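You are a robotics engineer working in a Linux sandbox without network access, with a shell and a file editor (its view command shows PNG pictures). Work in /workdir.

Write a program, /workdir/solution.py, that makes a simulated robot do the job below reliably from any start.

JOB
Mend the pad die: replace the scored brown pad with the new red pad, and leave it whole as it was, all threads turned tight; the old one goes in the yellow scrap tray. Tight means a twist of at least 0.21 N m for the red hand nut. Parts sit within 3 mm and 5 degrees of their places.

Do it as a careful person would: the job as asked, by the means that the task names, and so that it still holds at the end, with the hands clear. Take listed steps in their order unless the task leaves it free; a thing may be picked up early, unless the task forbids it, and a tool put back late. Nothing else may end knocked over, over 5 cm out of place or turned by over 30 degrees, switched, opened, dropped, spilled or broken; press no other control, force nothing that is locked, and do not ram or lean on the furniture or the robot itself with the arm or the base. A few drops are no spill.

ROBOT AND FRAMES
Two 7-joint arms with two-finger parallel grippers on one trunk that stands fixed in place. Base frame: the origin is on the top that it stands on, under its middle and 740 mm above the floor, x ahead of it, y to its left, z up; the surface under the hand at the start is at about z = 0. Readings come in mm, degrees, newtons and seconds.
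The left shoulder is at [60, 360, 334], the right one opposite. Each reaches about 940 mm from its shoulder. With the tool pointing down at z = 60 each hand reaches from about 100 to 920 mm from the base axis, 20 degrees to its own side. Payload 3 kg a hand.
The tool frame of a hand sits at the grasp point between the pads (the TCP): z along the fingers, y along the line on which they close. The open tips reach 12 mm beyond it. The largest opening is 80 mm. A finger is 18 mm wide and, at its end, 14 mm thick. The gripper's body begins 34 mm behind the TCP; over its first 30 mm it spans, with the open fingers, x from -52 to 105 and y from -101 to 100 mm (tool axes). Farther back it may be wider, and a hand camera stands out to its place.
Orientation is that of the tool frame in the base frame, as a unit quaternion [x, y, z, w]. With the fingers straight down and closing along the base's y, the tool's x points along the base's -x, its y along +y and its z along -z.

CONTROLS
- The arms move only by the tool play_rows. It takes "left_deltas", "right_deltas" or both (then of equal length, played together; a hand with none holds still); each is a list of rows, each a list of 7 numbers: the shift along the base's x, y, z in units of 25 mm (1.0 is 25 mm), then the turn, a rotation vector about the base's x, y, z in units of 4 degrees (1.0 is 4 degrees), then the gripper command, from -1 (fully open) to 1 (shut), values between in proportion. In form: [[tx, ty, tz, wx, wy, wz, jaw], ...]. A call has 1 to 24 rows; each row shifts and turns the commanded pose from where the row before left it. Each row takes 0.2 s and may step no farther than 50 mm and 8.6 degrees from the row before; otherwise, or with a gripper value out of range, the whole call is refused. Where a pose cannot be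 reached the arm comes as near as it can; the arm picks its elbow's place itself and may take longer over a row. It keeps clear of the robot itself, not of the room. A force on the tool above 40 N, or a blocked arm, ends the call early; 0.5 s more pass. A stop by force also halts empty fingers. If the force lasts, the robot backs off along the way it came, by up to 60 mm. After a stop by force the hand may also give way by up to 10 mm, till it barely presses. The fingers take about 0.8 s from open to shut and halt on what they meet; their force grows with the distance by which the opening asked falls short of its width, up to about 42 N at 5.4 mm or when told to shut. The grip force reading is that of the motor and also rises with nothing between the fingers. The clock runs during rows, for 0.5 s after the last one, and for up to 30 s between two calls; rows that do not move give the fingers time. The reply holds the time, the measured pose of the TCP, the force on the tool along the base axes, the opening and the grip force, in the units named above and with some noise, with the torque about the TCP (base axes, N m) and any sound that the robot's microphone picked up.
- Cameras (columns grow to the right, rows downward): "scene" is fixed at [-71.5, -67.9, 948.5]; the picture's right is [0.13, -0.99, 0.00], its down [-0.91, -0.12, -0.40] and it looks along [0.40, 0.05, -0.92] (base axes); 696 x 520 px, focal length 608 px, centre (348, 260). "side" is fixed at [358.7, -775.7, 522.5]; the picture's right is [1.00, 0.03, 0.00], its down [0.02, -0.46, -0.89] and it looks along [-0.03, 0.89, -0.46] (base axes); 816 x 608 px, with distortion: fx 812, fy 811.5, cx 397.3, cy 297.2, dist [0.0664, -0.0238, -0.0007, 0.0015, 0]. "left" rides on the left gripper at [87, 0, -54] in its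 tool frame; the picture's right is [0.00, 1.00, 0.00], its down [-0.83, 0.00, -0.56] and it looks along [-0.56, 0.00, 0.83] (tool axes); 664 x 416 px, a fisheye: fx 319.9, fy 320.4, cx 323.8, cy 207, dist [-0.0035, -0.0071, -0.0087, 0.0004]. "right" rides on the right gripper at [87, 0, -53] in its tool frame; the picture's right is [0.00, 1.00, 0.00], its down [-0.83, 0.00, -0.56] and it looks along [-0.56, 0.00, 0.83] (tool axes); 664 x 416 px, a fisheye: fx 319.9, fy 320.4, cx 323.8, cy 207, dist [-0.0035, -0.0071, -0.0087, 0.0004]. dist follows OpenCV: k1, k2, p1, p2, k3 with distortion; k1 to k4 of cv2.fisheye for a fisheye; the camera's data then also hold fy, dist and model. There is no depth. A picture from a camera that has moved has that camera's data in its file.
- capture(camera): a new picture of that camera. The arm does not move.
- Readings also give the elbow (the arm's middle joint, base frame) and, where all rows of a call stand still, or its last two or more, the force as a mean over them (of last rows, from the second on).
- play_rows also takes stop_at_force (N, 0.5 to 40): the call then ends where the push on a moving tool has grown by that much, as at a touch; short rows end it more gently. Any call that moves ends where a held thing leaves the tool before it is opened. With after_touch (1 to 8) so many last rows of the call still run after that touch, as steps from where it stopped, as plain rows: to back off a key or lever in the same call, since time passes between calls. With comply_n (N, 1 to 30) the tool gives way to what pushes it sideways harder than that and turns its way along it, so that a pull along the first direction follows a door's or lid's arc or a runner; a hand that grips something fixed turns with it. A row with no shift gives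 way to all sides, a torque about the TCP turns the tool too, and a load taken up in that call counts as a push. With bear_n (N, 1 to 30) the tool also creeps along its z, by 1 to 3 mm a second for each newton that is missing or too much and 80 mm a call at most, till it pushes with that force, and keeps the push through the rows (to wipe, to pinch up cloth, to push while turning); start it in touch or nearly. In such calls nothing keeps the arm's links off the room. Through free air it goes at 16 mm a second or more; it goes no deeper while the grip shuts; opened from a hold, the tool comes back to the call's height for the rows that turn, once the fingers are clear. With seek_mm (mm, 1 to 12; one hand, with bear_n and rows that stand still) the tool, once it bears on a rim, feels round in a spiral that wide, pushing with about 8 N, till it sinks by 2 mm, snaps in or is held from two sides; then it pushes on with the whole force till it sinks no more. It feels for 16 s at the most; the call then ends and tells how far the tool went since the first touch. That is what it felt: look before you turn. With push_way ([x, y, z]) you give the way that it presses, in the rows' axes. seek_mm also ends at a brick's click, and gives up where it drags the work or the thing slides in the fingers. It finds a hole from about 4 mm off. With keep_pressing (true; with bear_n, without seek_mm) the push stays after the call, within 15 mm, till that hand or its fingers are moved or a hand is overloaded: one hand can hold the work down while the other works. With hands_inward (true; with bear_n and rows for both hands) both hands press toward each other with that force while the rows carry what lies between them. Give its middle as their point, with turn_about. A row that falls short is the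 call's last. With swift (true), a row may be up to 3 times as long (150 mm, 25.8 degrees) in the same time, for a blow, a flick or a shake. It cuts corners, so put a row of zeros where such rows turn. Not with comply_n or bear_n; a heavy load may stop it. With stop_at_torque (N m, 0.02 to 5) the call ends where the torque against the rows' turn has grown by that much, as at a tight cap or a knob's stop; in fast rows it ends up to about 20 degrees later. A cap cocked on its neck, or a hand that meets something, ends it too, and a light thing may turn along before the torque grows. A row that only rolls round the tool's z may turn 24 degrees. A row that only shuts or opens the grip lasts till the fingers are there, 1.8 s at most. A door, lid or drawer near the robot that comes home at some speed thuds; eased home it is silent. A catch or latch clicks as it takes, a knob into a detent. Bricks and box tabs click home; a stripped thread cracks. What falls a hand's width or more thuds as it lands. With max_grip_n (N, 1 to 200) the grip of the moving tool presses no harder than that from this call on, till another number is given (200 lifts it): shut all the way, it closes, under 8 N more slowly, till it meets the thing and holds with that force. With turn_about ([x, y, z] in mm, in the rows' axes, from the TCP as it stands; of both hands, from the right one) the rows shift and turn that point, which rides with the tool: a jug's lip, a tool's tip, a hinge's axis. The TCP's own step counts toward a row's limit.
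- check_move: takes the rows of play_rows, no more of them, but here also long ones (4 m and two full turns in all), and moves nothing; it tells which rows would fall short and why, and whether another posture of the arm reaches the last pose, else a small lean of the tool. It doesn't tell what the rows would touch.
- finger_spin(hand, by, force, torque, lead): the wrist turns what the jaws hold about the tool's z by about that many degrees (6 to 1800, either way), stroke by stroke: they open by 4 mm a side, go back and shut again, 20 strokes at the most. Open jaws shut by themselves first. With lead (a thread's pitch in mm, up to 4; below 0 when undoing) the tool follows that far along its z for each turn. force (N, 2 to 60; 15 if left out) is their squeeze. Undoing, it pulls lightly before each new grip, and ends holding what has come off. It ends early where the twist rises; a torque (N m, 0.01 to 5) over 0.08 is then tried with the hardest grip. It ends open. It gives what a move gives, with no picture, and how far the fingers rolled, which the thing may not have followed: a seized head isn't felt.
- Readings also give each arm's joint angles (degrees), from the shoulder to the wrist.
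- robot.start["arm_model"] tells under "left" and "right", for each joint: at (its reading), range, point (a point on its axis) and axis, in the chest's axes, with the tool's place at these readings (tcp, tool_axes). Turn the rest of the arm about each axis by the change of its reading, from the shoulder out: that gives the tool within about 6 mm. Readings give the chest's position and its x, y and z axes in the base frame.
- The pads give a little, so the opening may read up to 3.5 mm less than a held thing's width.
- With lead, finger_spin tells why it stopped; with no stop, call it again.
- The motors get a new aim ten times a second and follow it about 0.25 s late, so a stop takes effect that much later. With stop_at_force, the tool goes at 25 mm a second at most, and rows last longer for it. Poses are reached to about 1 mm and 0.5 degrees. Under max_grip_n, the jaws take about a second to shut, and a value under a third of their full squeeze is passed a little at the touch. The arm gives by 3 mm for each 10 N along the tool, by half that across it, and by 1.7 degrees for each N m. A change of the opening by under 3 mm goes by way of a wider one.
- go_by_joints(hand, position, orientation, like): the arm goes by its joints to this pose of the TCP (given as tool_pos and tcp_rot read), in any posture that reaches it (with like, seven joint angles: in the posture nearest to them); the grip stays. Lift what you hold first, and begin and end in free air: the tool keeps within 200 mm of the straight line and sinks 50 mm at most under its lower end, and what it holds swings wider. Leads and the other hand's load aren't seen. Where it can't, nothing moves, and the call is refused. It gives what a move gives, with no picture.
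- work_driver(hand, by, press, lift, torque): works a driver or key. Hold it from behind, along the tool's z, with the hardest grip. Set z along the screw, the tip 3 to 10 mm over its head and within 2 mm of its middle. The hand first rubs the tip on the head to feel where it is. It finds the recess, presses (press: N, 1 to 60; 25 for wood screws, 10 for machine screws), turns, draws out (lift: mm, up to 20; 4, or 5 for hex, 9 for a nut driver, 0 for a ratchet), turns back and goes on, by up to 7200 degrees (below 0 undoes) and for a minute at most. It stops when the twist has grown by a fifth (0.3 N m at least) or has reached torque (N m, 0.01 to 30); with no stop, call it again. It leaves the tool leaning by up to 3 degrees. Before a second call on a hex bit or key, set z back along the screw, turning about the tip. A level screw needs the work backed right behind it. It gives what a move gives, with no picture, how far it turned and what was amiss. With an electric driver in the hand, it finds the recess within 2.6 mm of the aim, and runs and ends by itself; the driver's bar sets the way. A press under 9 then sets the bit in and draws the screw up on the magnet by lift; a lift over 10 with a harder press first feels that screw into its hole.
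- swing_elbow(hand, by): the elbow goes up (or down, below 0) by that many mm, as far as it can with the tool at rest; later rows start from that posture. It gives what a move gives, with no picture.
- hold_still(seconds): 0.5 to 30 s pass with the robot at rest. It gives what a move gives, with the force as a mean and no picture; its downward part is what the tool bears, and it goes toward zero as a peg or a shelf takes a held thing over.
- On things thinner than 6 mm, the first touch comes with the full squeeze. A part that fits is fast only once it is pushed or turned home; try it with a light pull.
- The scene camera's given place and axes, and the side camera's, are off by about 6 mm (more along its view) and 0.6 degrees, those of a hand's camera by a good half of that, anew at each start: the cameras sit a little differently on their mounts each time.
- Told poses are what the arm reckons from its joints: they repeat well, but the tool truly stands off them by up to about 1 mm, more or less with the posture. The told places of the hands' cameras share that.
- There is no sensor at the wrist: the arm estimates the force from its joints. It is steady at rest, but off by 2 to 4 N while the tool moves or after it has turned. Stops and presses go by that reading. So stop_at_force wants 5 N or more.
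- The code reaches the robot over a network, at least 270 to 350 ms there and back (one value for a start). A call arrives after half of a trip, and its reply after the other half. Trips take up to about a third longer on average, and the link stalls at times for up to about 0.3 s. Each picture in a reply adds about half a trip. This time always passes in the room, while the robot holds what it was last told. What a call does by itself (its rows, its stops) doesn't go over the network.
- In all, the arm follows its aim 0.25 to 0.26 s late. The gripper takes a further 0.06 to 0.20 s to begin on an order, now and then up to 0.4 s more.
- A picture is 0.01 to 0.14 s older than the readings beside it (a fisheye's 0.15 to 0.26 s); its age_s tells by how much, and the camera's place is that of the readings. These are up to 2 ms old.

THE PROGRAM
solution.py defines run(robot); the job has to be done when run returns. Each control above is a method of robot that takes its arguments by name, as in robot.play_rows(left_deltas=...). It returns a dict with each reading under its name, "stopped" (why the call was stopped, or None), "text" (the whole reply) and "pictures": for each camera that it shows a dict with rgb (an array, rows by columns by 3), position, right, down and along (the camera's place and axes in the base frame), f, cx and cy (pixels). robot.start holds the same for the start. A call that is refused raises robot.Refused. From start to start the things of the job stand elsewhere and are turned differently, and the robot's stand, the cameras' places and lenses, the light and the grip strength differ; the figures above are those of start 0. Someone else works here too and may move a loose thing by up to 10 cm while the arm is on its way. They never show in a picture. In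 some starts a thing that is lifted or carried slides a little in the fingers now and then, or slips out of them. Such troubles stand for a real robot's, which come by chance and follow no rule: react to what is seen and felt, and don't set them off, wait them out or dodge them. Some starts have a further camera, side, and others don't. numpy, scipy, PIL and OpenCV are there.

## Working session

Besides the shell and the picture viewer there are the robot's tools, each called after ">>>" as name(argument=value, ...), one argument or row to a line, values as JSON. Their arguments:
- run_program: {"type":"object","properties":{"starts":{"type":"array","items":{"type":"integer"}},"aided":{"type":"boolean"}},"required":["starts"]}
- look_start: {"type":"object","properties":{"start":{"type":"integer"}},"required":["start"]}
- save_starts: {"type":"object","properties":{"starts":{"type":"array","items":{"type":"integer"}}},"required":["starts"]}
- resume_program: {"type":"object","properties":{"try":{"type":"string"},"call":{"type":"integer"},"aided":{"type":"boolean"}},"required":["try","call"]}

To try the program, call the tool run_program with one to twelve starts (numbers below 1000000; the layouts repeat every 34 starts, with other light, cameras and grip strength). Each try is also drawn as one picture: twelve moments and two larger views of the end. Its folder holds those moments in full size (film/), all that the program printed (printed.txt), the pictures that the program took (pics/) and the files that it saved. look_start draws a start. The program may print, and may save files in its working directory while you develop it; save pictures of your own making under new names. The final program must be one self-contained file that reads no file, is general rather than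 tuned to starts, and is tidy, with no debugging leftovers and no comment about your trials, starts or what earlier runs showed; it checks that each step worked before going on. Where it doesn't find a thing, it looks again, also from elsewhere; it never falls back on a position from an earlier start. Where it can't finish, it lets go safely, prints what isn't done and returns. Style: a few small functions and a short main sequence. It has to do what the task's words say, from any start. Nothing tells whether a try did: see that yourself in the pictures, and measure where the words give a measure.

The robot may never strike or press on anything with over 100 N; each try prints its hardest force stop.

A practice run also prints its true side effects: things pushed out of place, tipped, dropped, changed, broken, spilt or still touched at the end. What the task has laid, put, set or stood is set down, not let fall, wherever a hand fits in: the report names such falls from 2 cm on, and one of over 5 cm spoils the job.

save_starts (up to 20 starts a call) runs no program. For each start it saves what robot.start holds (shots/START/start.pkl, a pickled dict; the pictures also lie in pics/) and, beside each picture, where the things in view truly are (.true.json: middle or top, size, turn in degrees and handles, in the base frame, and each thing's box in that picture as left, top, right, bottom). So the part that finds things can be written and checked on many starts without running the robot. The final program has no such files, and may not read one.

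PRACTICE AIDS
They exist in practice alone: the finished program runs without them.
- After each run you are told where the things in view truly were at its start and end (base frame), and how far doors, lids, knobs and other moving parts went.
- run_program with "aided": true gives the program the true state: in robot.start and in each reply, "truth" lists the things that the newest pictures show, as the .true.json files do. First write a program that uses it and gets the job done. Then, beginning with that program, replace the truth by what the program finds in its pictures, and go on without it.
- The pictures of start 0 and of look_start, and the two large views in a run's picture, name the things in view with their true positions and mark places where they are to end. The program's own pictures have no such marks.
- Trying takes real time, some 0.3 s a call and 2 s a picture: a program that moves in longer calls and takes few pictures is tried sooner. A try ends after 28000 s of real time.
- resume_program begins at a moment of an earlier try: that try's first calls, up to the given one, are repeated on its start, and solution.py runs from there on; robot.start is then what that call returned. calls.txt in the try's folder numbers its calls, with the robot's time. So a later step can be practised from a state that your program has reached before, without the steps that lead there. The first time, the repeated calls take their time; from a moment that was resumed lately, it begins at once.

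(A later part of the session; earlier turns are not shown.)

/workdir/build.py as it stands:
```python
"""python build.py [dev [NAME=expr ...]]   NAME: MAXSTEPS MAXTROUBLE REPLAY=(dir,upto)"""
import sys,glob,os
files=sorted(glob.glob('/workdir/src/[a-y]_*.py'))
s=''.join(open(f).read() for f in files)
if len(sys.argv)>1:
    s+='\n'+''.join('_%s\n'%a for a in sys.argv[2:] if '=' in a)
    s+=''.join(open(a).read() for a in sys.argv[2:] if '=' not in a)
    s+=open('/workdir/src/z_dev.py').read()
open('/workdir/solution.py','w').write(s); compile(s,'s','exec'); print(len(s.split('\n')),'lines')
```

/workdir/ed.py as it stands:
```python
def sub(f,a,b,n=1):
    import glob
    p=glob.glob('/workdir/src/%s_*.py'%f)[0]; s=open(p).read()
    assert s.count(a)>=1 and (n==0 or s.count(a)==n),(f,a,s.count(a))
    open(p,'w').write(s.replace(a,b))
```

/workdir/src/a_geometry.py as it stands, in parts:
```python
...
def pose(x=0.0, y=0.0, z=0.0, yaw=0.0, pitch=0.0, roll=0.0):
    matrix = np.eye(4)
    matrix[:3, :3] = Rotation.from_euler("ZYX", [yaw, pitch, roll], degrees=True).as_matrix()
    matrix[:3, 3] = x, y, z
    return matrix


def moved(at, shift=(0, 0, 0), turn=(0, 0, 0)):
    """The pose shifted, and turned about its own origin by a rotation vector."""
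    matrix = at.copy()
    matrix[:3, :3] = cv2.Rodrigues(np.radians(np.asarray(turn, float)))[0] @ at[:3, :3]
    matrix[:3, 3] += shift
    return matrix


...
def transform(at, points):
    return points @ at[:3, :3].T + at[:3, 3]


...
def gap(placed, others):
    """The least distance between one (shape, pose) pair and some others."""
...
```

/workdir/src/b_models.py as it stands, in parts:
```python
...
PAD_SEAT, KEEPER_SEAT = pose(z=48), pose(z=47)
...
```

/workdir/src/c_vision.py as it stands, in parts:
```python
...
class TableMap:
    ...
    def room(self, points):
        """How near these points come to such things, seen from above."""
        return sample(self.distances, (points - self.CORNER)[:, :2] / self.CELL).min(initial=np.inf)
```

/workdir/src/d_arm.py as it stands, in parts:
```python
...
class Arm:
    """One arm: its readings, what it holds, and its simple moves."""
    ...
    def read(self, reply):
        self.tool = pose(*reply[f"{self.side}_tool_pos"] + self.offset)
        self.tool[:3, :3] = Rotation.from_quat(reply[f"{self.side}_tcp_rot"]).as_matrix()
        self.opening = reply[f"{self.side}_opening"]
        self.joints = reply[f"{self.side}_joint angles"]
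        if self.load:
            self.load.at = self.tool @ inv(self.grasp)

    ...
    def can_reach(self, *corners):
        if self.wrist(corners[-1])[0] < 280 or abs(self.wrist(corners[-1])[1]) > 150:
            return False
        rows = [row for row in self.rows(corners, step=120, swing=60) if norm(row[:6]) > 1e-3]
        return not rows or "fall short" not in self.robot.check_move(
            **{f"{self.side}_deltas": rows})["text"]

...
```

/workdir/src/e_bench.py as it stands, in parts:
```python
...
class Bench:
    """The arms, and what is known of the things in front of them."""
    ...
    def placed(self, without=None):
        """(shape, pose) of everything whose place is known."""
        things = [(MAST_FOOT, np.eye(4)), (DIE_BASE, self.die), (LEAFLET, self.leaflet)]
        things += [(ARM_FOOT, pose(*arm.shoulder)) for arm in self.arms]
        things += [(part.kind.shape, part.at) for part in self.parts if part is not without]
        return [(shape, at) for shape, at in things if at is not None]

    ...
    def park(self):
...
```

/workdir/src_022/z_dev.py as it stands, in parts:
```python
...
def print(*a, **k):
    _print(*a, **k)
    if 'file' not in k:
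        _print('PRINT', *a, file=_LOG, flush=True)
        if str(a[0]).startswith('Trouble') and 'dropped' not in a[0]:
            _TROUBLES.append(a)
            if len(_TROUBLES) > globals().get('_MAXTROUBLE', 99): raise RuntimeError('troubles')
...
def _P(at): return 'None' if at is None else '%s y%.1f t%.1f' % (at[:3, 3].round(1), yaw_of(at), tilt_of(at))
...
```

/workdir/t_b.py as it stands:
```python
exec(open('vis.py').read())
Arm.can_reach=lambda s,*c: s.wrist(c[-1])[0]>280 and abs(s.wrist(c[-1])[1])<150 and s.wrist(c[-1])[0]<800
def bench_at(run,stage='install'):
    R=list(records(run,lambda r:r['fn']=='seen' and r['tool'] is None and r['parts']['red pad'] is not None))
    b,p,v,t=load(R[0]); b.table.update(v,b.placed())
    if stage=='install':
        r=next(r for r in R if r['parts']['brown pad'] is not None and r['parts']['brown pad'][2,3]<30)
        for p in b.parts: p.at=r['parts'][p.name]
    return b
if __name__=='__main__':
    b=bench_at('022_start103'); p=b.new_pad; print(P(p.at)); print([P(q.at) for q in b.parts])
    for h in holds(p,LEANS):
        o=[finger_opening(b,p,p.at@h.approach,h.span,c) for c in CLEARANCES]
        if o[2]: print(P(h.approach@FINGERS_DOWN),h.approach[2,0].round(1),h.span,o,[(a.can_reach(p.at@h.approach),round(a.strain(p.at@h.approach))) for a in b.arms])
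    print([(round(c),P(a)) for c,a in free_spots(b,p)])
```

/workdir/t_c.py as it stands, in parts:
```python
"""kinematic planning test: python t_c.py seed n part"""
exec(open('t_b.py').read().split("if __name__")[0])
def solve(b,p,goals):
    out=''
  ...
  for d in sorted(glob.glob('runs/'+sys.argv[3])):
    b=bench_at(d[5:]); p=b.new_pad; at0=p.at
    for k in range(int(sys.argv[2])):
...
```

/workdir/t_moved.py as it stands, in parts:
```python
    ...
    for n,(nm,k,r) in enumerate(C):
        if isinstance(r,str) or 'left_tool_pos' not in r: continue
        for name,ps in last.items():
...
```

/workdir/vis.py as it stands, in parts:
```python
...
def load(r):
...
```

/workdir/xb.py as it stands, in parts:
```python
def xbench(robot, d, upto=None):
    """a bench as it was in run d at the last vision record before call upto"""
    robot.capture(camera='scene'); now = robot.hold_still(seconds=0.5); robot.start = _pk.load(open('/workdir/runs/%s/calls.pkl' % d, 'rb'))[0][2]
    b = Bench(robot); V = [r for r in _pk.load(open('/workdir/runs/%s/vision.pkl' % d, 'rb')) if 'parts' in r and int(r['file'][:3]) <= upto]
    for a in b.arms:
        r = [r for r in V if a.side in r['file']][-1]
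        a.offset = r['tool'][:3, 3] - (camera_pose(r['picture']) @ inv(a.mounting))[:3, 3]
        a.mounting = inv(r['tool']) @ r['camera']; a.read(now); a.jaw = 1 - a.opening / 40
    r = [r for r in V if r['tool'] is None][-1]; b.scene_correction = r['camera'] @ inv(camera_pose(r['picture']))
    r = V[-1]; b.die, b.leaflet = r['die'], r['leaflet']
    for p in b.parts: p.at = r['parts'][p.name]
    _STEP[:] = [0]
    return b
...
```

```bash
cd /workdir && python - <<'E'
from ed import sub
sub('f','''                yield distance / 10 - 30 * fitting / len(ways), shift''','''                yield (distance + norm((at - bench.die)[:2, 3])) / 20 - 30 * fitting / len(ways), shift''')
E
cat > x2.py <<'E'
def run(robot):
    import glob
    real = Arm.can_reach; G = {}
    src = open('/workdir/t_c.py').read().split("\nif __name__")[0].replace("open('t_b.py')", "open('/workdir/t_b.py')")
    cwd = _os.getcwd(); _os.chdir('/workdir'); exec(src, G); _os.chdir(cwd)
    d = [d for d in glob.glob('/workdir/runs/022*') if np.allclose(_pk.load(open(d + '/calls.pkl', 'rb'))[0][2]['left_tool_pos'], robot.start['left_tool_pos'], atol=1)][0]
    live = Bench(robot); live.park()
    G['Arm'].can_reach = lambda s, *c: live.arms[s.side == 'right'].can_reach(*c)
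    b = G['bench_at'](d.split('/')[-1]); p = b.new_pad; at0 = p.at; rng = np.random.default_rng(1)
    for k in range(13):
        p.at = moved(at0, pose(yaw=30 * k)[:3, 0] * rng.uniform(60, 100) * (k > 0))
        if gap((p.kind.shape, p.at), b.placed(p)) > 5 and b.table.room(transform(p.at, p.kind.shape.points)) > 5:
            n = len(_CALLS); s = _P(p.at); out = G['solve'](b, p, G['alike'](p.kind, b.die @ PAD_SEAT))
            if not out.startswith('ok'): print(s, out, len(_CALLS) - n)
E
python build.py dev x2.py
```

```text
1579 lines
```

>>> run_program(
  starts=[103,106,111,112,120,134,114,128],
  aided=true,
)

```text
start 103: the program ran to its end; ended at 0 s after 0 calls; force stops 0; side effects: none; picture: runs/027_start103/film.png
truly, at the start (base frame, mm): new red pad middle [85.0, -102.0, 20.0], turned -153.0 degrees; keeper plate middle [255.0, -60.0, 47.0], turned -90.0 degrees; red hand nut middle [255.0, 26.0, 59.0], turned -90.0 degrees; red hand nut middle [255.0, -146.0, 59.0], turned -90.0 degrees; scored brown pad middle [255.0, -60.0, 48.0], turned -90.0 degrees; yellow scrap tray top [269.0, 118.0, 4.0], turned 172.0 degrees; pad die leaflet middle [500.0, -68.0, 133.0], turned -82.0 degrees; die set-up leaflet middle [524.0, -680.0, 133.0], turned -90.0 degrees; yellow scrap tray middle [269.0, 118.0, 15.0], turned 172.0 degrees
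truly, at the end (base frame, mm): new red pad middle [85.0, -102.0, 20.0], turned -153.0 degrees; keeper plate middle [255.0, -60.0, 47.0], turned -90.0 degrees; red hand nut middle [255.0, 26.0, 59.0], turned -90.0 degrees; red hand nut middle [255.0, -146.0, 59.0], turned -90.0 degrees; scored brown pad middle [255.0, -60.0, 48.0], turned -90.0 degrees; yellow scrap tray top [269.0, 118.0, 4.0], turned 172.0 degrees; pad die leaflet middle [500.0, -68.0, 133.0], turned -82.0 degrees; die set-up leaflet middle [524.0, -680.0, 133.0], turned -90.0 degrees; yellow scrap tray middle [269.0, 118.0, 15.0], turned 172.0 degrees
Traceback (most recent call last):
  File "solution.py", line 1574, in run
    try: _run(_Proxy(robot, *globals().get('_REPLAY', ())))
         ~~~~^^^^^^^^^^^^^^^^^^^^^^^^^^^^^^^^^^^^^^^^^^^^^^
  File "solution.py", line 1443, in run
    cwd = _os.getcwd(); _os.chdir('/workdir'); exec(src, G); _os.chdir(cwd)
                                               ~~~~^^^^^^^^
  File "<string>", line 2, in <module>
  File "<string>", line 1, in <module>
  File "<string>", line 4, in <module>
ModuleNotFoundError: No module named 'mont'

start 106: the program ran to its end; ended at 0 s after 0 calls; force stops 0; side effects: none; picture: runs/027_start106/film.png
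truly, at the start (base frame, mm): new red pad middle [166.0, -260.0, 20.0], turned -42.0 degrees; keeper plate middle [355.0, -60.0, 47.0], turned -90.0 degrees; red hand nut middle [355.0, 26.0, 59.0], turned -90.0 degrees; red hand nut middle [355.0, -146.0, 59.0], turned -90.0 degrees; scored brown pad middle [355.0, -60.0, 48.0], turned -90.0 degrees; yellow scrap tray top [365.0, 165.0, 4.0], turned -90.0 degrees; pad die leaflet middle [592.0, 62.0, 133.0], turned -86.0 degrees; yellow scrap tray middle [365.0, 165.0, 15.0], turned -90.0 degrees; blue banded die middle [250.0, -430.0, 32.0], turned -90.0 degrees; green banded die middle [250.0, -506.0, 32.0], turned -90.0 degrees
truly, at the end (base frame, mm): new red pad middle [166.0, -260.0, 20.0], turned -42.0 degrees; keeper plate middle [355.0, -60.0, 47.0], turned -90.0 degrees; red hand nut middle [355.0, 26.0, 59.0], turned -90.0 degrees; red hand nut middle [355.0, -146.0, 59.0], turned -90.0 degrees; scored brown pad middle [355.0, -60.0, 48.0], turned -90.0 degrees; yellow scrap tray top [365.0, 165.0, 4.0], turned -90.0 degrees; pad die leaflet middle [592.0, 62.0, 133.0], turned -86.0 degrees; yellow scrap tray middle [365.0, 165.0, 15.0], turned -90.0 degrees; blue banded die middle [250.0, -430.0, 32.0], turned -90.0 degrees; green banded die middle [250.0, -506.0, 32.0], turned -90.0 degrees
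Traceback (most recent call last):
  File "solution.py", line 1574, in run
    try: _run(_Proxy(robot, *globals().get('_REPLAY', ())))
         ~~~~^^^^^^^^^^^^^^^^^^^^^^^^^^^^^^^^^^^^^^^^^^^^^^
  File "solution.py", line 1443, in run
    cwd = _os.getcwd(); _os.chdir('/workdir'); exec(src, G); _os.chdir(cwd)
                                               ~~~~^^^^^^^^
  File "<string>", line 2, in <module>
  File "<string>", line 1, in <module>
  File "<string>", line 4, in <module>
ModuleNotFoundError: No module named 'mont'

start 111: the program ran to its end; ended at 0 s after 0 calls; force stops 0; side effects: none; picture: runs/027_start111/film.png
truly, at the start (base frame, mm): new red pad middle [234.0, -254.0, 20.0], turned -100.0 degrees; keeper plate middle [355.0, -10.0, 47.0], turned -90.0 degrees; red hand nut middle [355.0, 76.0, 59.0], turned -90.0 degrees; red hand nut middle [355.0, -96.0, 59.0], turned -90.0 degrees; scored brown pad middle [355.0, -10.0, 48.0], turned -90.0 degrees; yellow scrap tray top [312.0, 162.0, 4.0], turned 18.0 degrees; pad die leaflet middle [589.0, 123.0, 133.0], turned -100.0 degrees; blue banded die middle [250.0, -380.0, 32.0], turned -90.0 degrees; green banded die middle [250.0, -456.0, 32.0], turned -90.0 degrees
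truly, at the end (base frame, mm): new red pad middle [234.0, -254.0, 20.0], turned -100.0 degrees; keeper plate middle [355.0, -10.0, 47.0], turned -90.0 degrees; red hand nut middle [355.0, 76.0, 59.0], turned -90.0 degrees; red hand nut middle [355.0, -96.0, 59.0], turned -90.0 degrees; scored brown pad middle [355.0, -10.0, 48.0], turned -90.0 degrees; yellow scrap tray top [312.0, 162.0, 4.0], turned 18.0 degrees; pad die leaflet middle [589.0, 123.0, 133.0], turned -100.0 degrees; blue banded die middle [250.0, -380.0, 32.0], turned -90.0 degrees; green banded die middle [250.0, -456.0, 32.0], turned -90.0 degrees
Traceback (most recent call last):
  File "solution.py", line 1574, in run
    try: _run(_Proxy(robot, *globals().get('_REPLAY', ())))
         ~~~~^^^^^^^^^^^^^^^^^^^^^^^^^^^^^^^^^^^^^^^^^^^^^^
  File "solution.py", line 1443, in run
    cwd = _os.getcwd(); _os.chdir('/workdir'); exec(src, G); _os.chdir(cwd)
                                               ~~~~^^^^^^^^
  File "<string>", line 2, in <module>
  File "<string>", line 1, in <module>
  File "<string>", line 4, in <module>
ModuleNotFoundError: No module named 'mont'

start 112: the program ran to its end; ended at 0 s after 0 calls; force stops 0; side effects: none; picture: runs/027_start112/film.png
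truly, at the start (base frame, mm): new red pad middle [189.0, -203.0, 20.0], turned 7.0 degrees; keeper plate middle [255.0, -60.0, 47.0], turned -90.0 degrees; red hand nut middle [255.0, 26.0, 59.0], turned -90.0 degrees; red hand nut middle [255.0, -146.0, 59.0], turned -90.0 degrees; scored brown pad middle [255.0, -60.0, 48.0], turned -90.0 degrees; yellow scrap tray top [265.0, 165.0, 4.0], turned -90.0 degrees; pad die leaflet middle [507.0, -31.0, 133.0], turned -88.0 degrees; die set-up leaflet middle [524.0, -680.0, 133.0], turned -90.0 degrees; yellow scrap tray middle [265.0, 165.0, 15.0], turned -90.0 degrees
truly, at the end (base frame, mm): new red pad middle [189.0, -203.0, 20.0], turned 7.0 degrees; keeper plate middle [255.0, -60.0, 47.0], turned -90.0 degrees; red hand nut middle [255.0, 26.0, 59.0], turned -90.0 degrees; red hand nut middle [255.0, -146.0, 59.0], turned -90.0 degrees; scored brown pad middle [255.0, -60.0, 48.0], turned -90.0 degrees; yellow scrap tray top [265.0, 165.0, 4.0], turned -90.0 degrees; pad die leaflet middle [507.0, -31.0, 133.0], turned -88.0 degrees; die set-up leaflet middle [524.0, -680.0, 133.0], turned -90.0 degrees; yellow scrap tray middle [265.0, 165.0, 15.0], turned -90.0 degrees
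Traceback (most recent call last):
  File "solution.py", line 1574, in run
    try: _run(_Proxy(robot, *globals().get('_REPLAY', ())))
         ~~~~^^^^^^^^^^^^^^^^^^^^^^^^^^^^^^^^^^^^^^^^^^^^^^
  File "solution.py", line 1443, in run
    cwd = _os.getcwd(); _os.chdir('/workdir'); exec(src, G); _os.chdir(cwd)
                                               ~~~~^^^^^^^^
  File "<string>", line 2, in <module>
  File "<string>", line 1, in <module>
  File "<string>", line 4, in <module>
ModuleNotFoundError: No module named 'mont'

start 120: the program ran to its end; ended at 0 s after 0 calls; force stops 0; side effects: none; picture: runs/027_start120/film.png
truly, at the start (base frame, mm): new red pad middle [109.0, -45.0, 20.0], turned 19.0 degrees; keeper plate middle [305.0, 90.0, 47.0], turned -90.0 degrees; red hand nut middle [305.0, 176.0, 59.0], turned -90.0 degrees; red hand nut middle [305.0, 4.0, 59.0], turned -90.0 degrees; scored brown pad middle [305.0, 90.0, 48.0], turned -90.0 degrees; yellow scrap tray top [278.0, 262.0, 4.0], turned 14.0 degrees; pad die leaflet middle [530.0, 24.0, 133.0], turned -92.0 degrees; yellow scrap tray middle [278.0, 262.0, 15.0], turned 14.0 degrees
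truly, at the end (base frame, mm): new red pad middle [109.0, -45.0, 20.0], turned 19.0 degrees; keeper plate middle [305.0, 90.0, 47.0], turned -90.0 degrees; red hand nut middle [305.0, 176.0, 59.0], turned -90.0 degrees; red hand nut middle [305.0, 4.0, 59.0], turned -90.0 degrees; scored brown pad middle [305.0, 90.0, 48.0], turned -90.0 degrees; yellow scrap tray top [278.0, 262.0, 4.0], turned 14.0 degrees; pad die leaflet middle [530.0, 24.0, 133.0], turned -92.0 degrees; yellow scrap tray middle [278.0, 262.0, 15.0], turned 14.0 degrees
Traceback (most recent call last):
  File "solution.py", line 1574, in run
    try: _run(_Proxy(robot, *globals().get('_REPLAY', ())))
         ~~~~^^^^^^^^^^^^^^^^^^^^^^^^^^^^^^^^^^^^^^^^^^^^^^
  File "solution.py", line 1443, in run
    cwd = _os.getcwd(); _os.chdir('/workdir'); exec(src, G); _os.chdir(cwd)
                                               ~~~~^^^^^^^^
  File "<string>", line 2, in <module>
  File "<string>", line 1, in <module>
  File "<string>", line 4, in <module>
ModuleNotFoundError: No module named 'mont'

start 134: the program ran to its end; ended at 0 s after 0 calls; force stops 0; side effects: none; picture: runs/027_start134/film.png
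truly, at the start (base frame, mm): new red pad middle [235.0, -201.0, 20.0], turned 99.0 degrees; keeper plate middle [355.0, 40.0, 47.0], turned -90.0 degrees; red hand nut middle [355.0, 126.0, 59.0], turned -90.0 degrees; red hand nut middle [355.0, -46.0, 59.0], turned -90.0 degrees; scored brown pad middle [355.0, 40.0, 48.0], turned -90.0 degrees; yellow scrap tray top [232.0, 10.0, 4.0], turned 57.0 degrees; pad die leaflet middle [553.0, -11.0, 133.0], turned -90.0 degrees; yellow scrap tray middle [232.0, 10.0, 15.0], turned 57.0 degrees
truly, at the end (base frame, mm): new red pad middle [235.0, -201.0, 20.0], turned 99.0 degrees; keeper plate middle [355.0, 40.0, 47.0], turned -90.0 degrees; red hand nut middle [355.0, 126.0, 59.0], turned -90.0 degrees; red hand nut middle [355.0, -46.0, 59.0], turned -90.0 degrees; scored brown pad middle [355.0, 40.0, 48.0], turned -90.0 degrees; yellow scrap tray top [232.0, 10.0, 4.0], turned 57.0 degrees; pad die leaflet middle [553.0, -11.0, 133.0], turned -90.0 degrees; yellow scrap tray middle [232.0, 10.0, 15.0], turned 57.0 degrees
Traceback (most recent call last):
  File "solution.py", line 1574, in run
    try: _run(_Proxy(robot, *globals().get('_REPLAY', ())))
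         ~~~~^^^^^^^^^^^^^^^^^^^^^^^^^^^^^^^^^^^^^^^^^^^^^^
  File "solution.py", line 1443, in run
    cwd = _os.getcwd(); _os.chdir('/workdir'); exec(src, G); _os.chdir(cwd)
                                               ~~~~^^^^^^^^
  File "<string>", line 2, in <module>
  File "<string>", line 1, in <module>
  File "<string>", line 4, in <module>
ModuleNotFoundError: No module named 'mont'

start 114: the program ran to its end; ended at 0 s after 0 calls; force stops 0; side effects: none; picture: runs/027_start114/film.png
truly, at the start (base frame, mm): new red pad middle [442.0, -72.0, 20.0], turned 59.0 degrees; keeper plate middle [355.0, -10.0, 47.0], turned -90.0 degrees; red hand nut middle [355.0, 76.0, 59.0], turned -90.0 degrees; red hand nut middle [355.0, -96.0, 59.0], turned -90.0 degrees; scored brown pad middle [355.0, -10.0, 48.0], turned -90.0 degrees; yellow scrap tray top [365.0, 215.0, 4.0], turned -90.0 degrees; pad die leaflet middle [617.0, 31.0, 133.0], turned -94.0 degrees; yellow scrap tray middle [365.0, 215.0, 15.0], turned -90.0 degrees; blue banded die middle [250.0, -380.0, 32.0], turned -90.0 degrees; die set-up leaflet middle [624.0, -630.0, 133.0], turned -90.0 degrees; green banded die middle [250.0, -456.0, 32.0], turned -90.0 degrees
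truly, at the end (base frame, mm): new red pad middle [442.0, -72.0, 20.0], turned 59.0 degrees; keeper plate middle [355.0, -10.0, 47.0], turned -90.0 degrees; red hand nut middle [355.0, 76.0, 59.0], turned -90.0 degrees; red hand nut middle [355.0, -96.0, 59.0], turned -90.0 degrees; scored brown pad middle [355.0, -10.0, 48.0], turned -90.0 degrees; yellow scrap tray top [365.0, 215.0, 4.0], turned -90.0 degrees; pad die leaflet middle [617.0, 31.0, 133.0], turned -94.0 degrees; yellow scrap tray middle [365.0, 215.0, 15.0], turned -90.0 degrees; blue banded die middle [250.0, -380.0, 32.0], turned -90.0 degrees; die set-up leaflet middle [624.0, -630.0, 133.0], turned -90.0 degrees; green banded die middle [250.0, -456.0, 32.0], turned -90.0 degrees
Traceback (most recent call last):
  File "solution.py", line 1574, in run
    try: _run(_Proxy(robot, *globals().get('_REPLAY', ())))
         ~~~~^^^^^^^^^^^^^^^^^^^^^^^^^^^^^^^^^^^^^^^^^^^^^^
  File "solution.py", line 1443, in run
    cwd = _os.getcwd(); _os.chdir('/workdir'); exec(src, G); _os.chdir(cwd)
                                               ~~~~^^^^^^^^
  File "<string>", line 2, in <module>
  File "<string>", line 1, in <module>
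  File "<string>", line 4, in <module>
ModuleNotFoundError: No module named 'mont'

start 128: the program ran to its end; ended at 0 s after 0 calls; force stops 0; side effects: none; picture: runs/027_start128/film.png
truly, at the start (base frame, mm): new red pad middle [454.0, -143.0, 20.0], turned -72.0 degrees; keeper plate middle [355.0, -60.0, 47.0], turned -90.0 degrees; red hand nut middle [355.0, 26.0, 59.0], turned -90.0 degrees; red hand nut middle [355.0, -146.0, 59.0], turned -90.0 degrees; scored brown pad middle [355.0, -60.0, 48.0], turned -90.0 degrees; yellow scrap tray top [365.0, 165.0, 4.0], turned -90.0 degrees; pad die leaflet middle [622.0, -20.0, 133.0], turned -88.0 degrees; yellow scrap tray middle [365.0, 165.0, 15.0], turned -90.0 degrees; blue banded die middle [250.0, -430.0, 32.0], turned -90.0 degrees
truly, at the end (base frame, mm): new red pad middle [454.0, -143.0, 20.0], turned -72.0 degrees; keeper plate middle [355.0, -60.0, 47.0], turned -90.0 degrees; red hand nut middle [355.0, 26.0, 59.0], turned -90.0 degrees; red hand nut middle [355.0, -146.0, 59.0], turned -90.0 degrees; scored brown pad middle [355.0, -60.0, 48.0], turned -90.0 degrees; yellow scrap tray top [365.0, 165.0, 4.0], turned -90.0 degrees; pad die leaflet middle [622.0, -20.0, 133.0], turned -88.0 degrees; yellow scrap tray middle [365.0, 165.0, 15.0], turned -90.0 degrees; blue banded die middle [250.0, -430.0, 32.0], turned -90.0 degrees
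Traceback (most recent call last):
  File "solution.py", line 1574, in run
    try: _run(_Proxy(robot, *globals().get('_REPLAY', ())))
         ~~~~^^^^^^^^^^^^^^^^^^^^^^^^^^^^^^^^^^^^^^^^^^^^^^
  File "solution.py", line 1443, in run
    cwd = _os.getcwd(); _os.chdir('/workdir'); exec(src, G); _os.chdir(cwd)
                                               ~~~~^^^^^^^^
  File "<string>", line 2, in <module>
  File "<string>", line 1, in <module>
  File "<string>", line 4, in <module>
ModuleNotFoundError: No module named 'mont'
```

```bash
cd /workdir && ls && wc -l src/*.py && cat build.py
```

```text
build.py
calls.pkl
cam.py
ed.py
explib.py
layouts.txt
lg.sh
mont.py
o1.txt
o2.txt
pics
replay.py
runs
shots
solution.py
src
src_019
src_022
start0
t1.py
t2.py
t_b.py
t_base.py
t_c.py
t_dims.py
t_hid.py
t_moved.py
t_plan.py
t_scene.py
t_seat.py
t_seen.py
t_show.py
vis.py
vision.pkl
x1.py
x2.py
xb.py
  154 src/a_geometry.py
   82 src/b_models.py
  313 src/c_vision.py
  156 src/d_arm.py
  214 src/e_bench.py
  435 src/f_handling.py
   83 src/g_job.py
  126 src/z_dev.py
 1563 total
"""python build.py [dev [NAME=expr ...]]   NAME: MAXSTEPS MAXTROUBLE REPLAY=(dir,upto)"""
import sys,glob,os
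files=sorted(glob.glob('/workdir/src/[a-y]_*.py'))
s=''.join(open(f).read() for f in files)
if len(sys.argv)>1:
    s+='\n'+''.join('_%s\n'%a for a in sys.argv[2:] if '=' in a)
    s+=''.join(open(a).read() for a in sys.argv[2:] if '=' not in a)
    s+=open('/workdir/src/z_dev.py').read()
open('/workdir/solution.py','w').write(s); compile(s,'s','exec'); print(len(s.split('\n')),'lines')
```

```bash
cd /workdir && cat src/a_geometry.py src/b_models.py
```

```text
"""Mend the pad die: nuts and keeper off, pads swapped, keeper and nuts back on.

Lengths are in mm and angles in degrees. A pose is a 4 x 4 matrix, in the base frame unless
said otherwise. A part's own frame sits at its middle, with x along its length and z up.
"""
import collections
import copy
import functools
import itertools
from dataclasses import dataclass, replace

import cv2
import numpy as np
from numpy.linalg import inv, norm
from scipy.optimize import least_squares
from scipy.spatial import ConvexHull
from scipy.spatial.transform import Rotation


# ---------------------------------------------------------------- poses and shapes

def pose(x=0.0, y=0.0, z=0.0, yaw=0.0, pitch=0.0, roll=0.0):
    matrix = np.eye(4)
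    matrix[:3, :3] = Rotation.from_euler("ZYX", [yaw, pitch, roll], degrees=True).as_matrix()
    matrix[:3, 3] = x, y, z
    return matrix


def moved(at, shift=(0, 0, 0), turn=(0, 0, 0)):
    """The pose shifted, and turned about its own origin by a rotation vector."""
    matrix = at.copy()
    matrix[:3, :3] = cv2.Rodrigues(np.radians(np.asarray(turn, float)))[0] @ at[:3, :3]
    matrix[:3, 3] += shift
    return matrix


def raised(at, by):
    return moved(at, (0, 0, by))


def at_height(at, z):
    return raised(at, z - at[2, 3])


def difference(start, end):
    """The shift and the rotation vector that lead from one pose to another."""
    turn = Rotation.from_matrix(end[:3, :3] @ start[:3, :3].T).as_rotvec(degrees=True)
    return end[:3, 3] - start[:3, 3], turn


def near(at, other, distance, angle):
    shift, turn = difference(at, other)
    return norm(shift) <= distance and norm(turn) <= angle


def transform(at, points):
    return points @ at[:3, :3].T + at[:3, 3]


def yaw_of(at):
    return np.degrees(np.arctan2(-at[0, 1], at[1, 1]))


def tilt_of(at):
    return np.degrees(np.arccos(np.clip(at[2, 2], -1, 1)))


def lie_of(at):
    """The pose without its place on the table and its turn about the vertical."""
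    return inv(pose(*at[:2, 3], 0, yaw_of(at))) @ at


def first(items):
    return items[0]


def wrapped(angle, period=360):
    return (angle + period / 2) % period - period / 2


class Solid:
    """A convex body between two rings of corners."""

    def __init__(self, low, high):
        low, high = np.array(low, float), np.array(high, float)
        self.corners = np.vstack([low, high])
        self.planes = np.unique(ConvexHull(self.corners).equations.round(5), axis=0)
        starts = np.vstack([low, high, low])
        ends = np.vstack([np.roll(low, 1, 0), np.roll(high, 1, 0), high])
        points, tangents = [], []
        for start, edge in zip(starts, ends - starts):
            count = int(np.ceil(norm(edge) / 5))
            points += [start + edge * (k + 0.5) / count for k in range(count)]
            tangents += [edge / norm(edge)] * count
        self.points, self.tangents = np.array(points), np.array(tangents)


class Shape:
    """A union of solids, with points spread along their edges."""

    def __init__(self, *solids):
        self.solids = solids
        self.corners = np.vstack([solid.corners for solid in solids])
        self.points = np.vstack([solid.points for solid in solids])
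        self.tangents = np.vstack([solid.tangents for solid in solids])

    def depth(self, at, origin, rays):
        """How far each ray runs before it meets the shape; infinite where it misses."""
        origin, rays = transform(inv(at), origin), rays @ at[:3, :3]
        depth = np.full(rays.shape[:-1], np.inf)
        for solid in self.solids:
            normals, offsets = solid.planes[:, :3], solid.planes[:, 3]
            rate = rays @ normals.T + 1e-12
            run = -(normals @ origin + offsets) / rate
            enter = np.where(rate < 0, run, -np.inf).max(-1)
            leave = np.where(rate > 0, run, np.inf).min(-1)
            depth = np.where((enter < leave) & (enter > 0), np.minimum(depth, enter), depth)
        return depth

    def distance(self, at, points):
        """A lower bound of each point's distance from the shape; negative inside."""
        points = transform(inv(at), points)
        return np.min([(points @ solid.planes[:, :3].T + solid.planes[:, 3]).max(-1)
                       for solid in self.solids], axis=0)

    def standing(self, at, floor):
        """The pose raised or lowered until the shape's lowest point is at that height."""
        return raised(at, floor - transform(at, self.corners)[:, 2].min())


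def ring(x0, x1, y0, y1, z):
    return [(x0, y0, z), (x1, y0, z), (x1, y1, z), (x0, y1, z)]


def box(x0, x1, y0, y1, z0, z1):
    return Solid(ring(x0, x1, y0, y1, z0), ring(x0, x1, y0, y1, z1))


def cylinder(radius, z0, z1, at=np.eye(4), sides=16):
    angles = np.arange(sides) * 2 * np.pi / sides
    rim = radius * np.c_[np.cos(angles), np.sin(angles), np.zeros(sides)]
    return Solid(transform(at, rim + (0, 0, z0)), transform(at, rim + (0, 0, z1)))


def gap(placed, others):
    """The least distance between one (shape, pose) pair and some others."""
    shape, at = placed
    points, least = transform(at, shape.points), np.inf
    for other, other_at in others:
        distance = other.distance(other_at, points).min()
        if 0 < distance < 50:
            distance = max(min(distance, shape.distance(at, transform(other_at, other.points)).min()), 0)
        least = min(least, distance)
    return least


# ---------------------------------------------------------------- the things of the job

UPRIGHT, FINGERS_DOWN = pose(), pose(pitch=180)


@dataclass(eq=False)
class Kind:
    shape: Shape
    colour: tuple                       # least and most hue, least and most saturation
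    grips: tuple = ()                   # (frame at the TCP with z toward the hand, width there)
    shifts: tuple = (0,)                # how far a grip may be moved along the part
    lies: tuple = (UPRIGHT,)            # the ways in which it can lie on the table
    period: int = 180                   # it looks the same after this turn about its z
    slide: tuple = (3, 0, 3, 0, 8, 0)   # how it can be off between the fingers, in the tool's axes


@dataclass(eq=False)
class Part:
    name: str
    kind: Kind
    at: np.ndarray = None               # None while its place is unknown


RED, BROWN = (-20, 11, 0.45, 1), (10, 36, 0.3, 0.85)
YELLOW, BLUE = (36, 65, 0.55, 1), (200, 240, 0.35, 1)

NEW_PAD = Kind(
    Shape(box(-49.5, 49.5, -15.6, 15.6, -20, -6), box(-43.5, 43.5, -10.5, 10.5, -6, 20)), RED,
    grips=((pose(z=13), 22), (pose(z=-16, roll=180), 32),
           (pose(y=-7, roll=90), 40), (pose(y=7, roll=-90), 40)),
    shifts=(0, -12, 12, -22, 22, -32, 32),
    lies=(UPRIGHT, pose(roll=101), pose(roll=180), pose(pitch=103)))
OLD_PAD = replace(NEW_PAD, colour=BROWN)
KEEPER = Kind(
    Shape(box(-102, -45, -24, 24, -5, 5), box(45, 102, -24, 24, -5, 5),
          box(-45, 45, -24, -12, -5, 5), box(-45, 45, 12, 24, -5, 5)), BLUE,
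    grips=((pose(z=9), 48),), shifts=(0, -15, 15, -40, 40, -70, 70))
NUT = Kind(
    Shape(cylinder(12.6, -1, 7), cylinder(7, -7, -1, sides=8),
          *[cylinder(3.8, -1, 6.3, pose(yaw=45 * k) @ pose(11), 8) for k in range(8)]), RED,
    grips=((pose(z=7.5), 29), (pose(z=-6, pitch=180), 29),
           (pose(z=3, pitch=90), 29), (pose(z=3, pitch=-90), 29)),
    lies=(UPRIGHT, pose(pitch=37), pose(pitch=90), pose(pitch=180)),
    period=45, slide=(0.2, 0, 3, 0, 4, 20))
TRAY = Kind(
    Shape(box(-75, -72, -48, 48, -15, 15), box(72, 75, -48, 48, -15, 15),
          box(-73, 73, -50, -47, -15, 15), box(-73, 73, 47, 50, -15, 15),
          box(-73, 73, -48, 48, -15, -11)), YELLOW)

STUDS = (86, -86)
DIE_BASE = Shape(box(-100, 100, -23, 23, 0, 28),
                 box(-100, -51, -23, 23, 28, 42), box(51, 100, -23, 23, 28, 42),
                 box(-51, 51, -23, -17, 28, 42), box(-51, 51, 17, 23, 28, 42),
                 box(-82, -58, -44, 44, 0, 10), box(58, 82, -44, 44, 0, 10),
                 *[cylinder(4, 42, 62, pose(x), 6) for x in STUDS])
LEAFLET = Shape(Solid(ring(0, 193, -210, 210, 0), ring(134, 138, -210, 210, 265)))
MAST_FOOT = Shape(cylinder(52, 0, 80), box(-120, 72, -28, 28, 80, 115))
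ARM_FOOT = Shape(cylinder(95, 0, 45), cylinder(75, 45, 140))
ARM_ROOM = Shape(cylinder(110, 40, 400))    # what the robot keeps the other hand out of

PAD_SEAT, KEEPER_SEAT = pose(z=48), pose(z=47)
NUT_SEATS = [pose(x, 0, 59) for x in STUDS]
TRAY_FLOOR = 4
PITCH = 1.25
THREAD_LENGTH = 8       # a loose nut on the stud's tip stands this far over its seat
TWISTS = (0.30, 0.25)   # N m: what is asked for, and what will do if the fingers slip


@functools.lru_cache(maxsize=None)
def hand_shape(opening, margin=0):
    """Fingers, gripper body and camera in the tool frame."""
    inner, wide, back = opening / 2, 9 + margin / 3, -34 + margin
    fingers = []
    for side in (1, -1):
        tip = ring(-wide, wide, side * inner, side * (inner + 14 + margin / 3), -6)
        root = ring(-wide - 2, wide + 2, side * inner, side * (inner + 28 + margin / 3), -34)
        fingers += [Solid(tip, np.add(tip, (0, 0, 18))), Solid(tip, root)]
    return Shape(*fingers, box(-32 - margin, 32 + margin, -101 - margin, 101 + margin, -110, back),
                 box(-52 - margin, 52 + margin, -55, 55, -290, -64),
                 box(68, 105 + margin, -21 - margin, 21 + margin, -100, back - 8))
```

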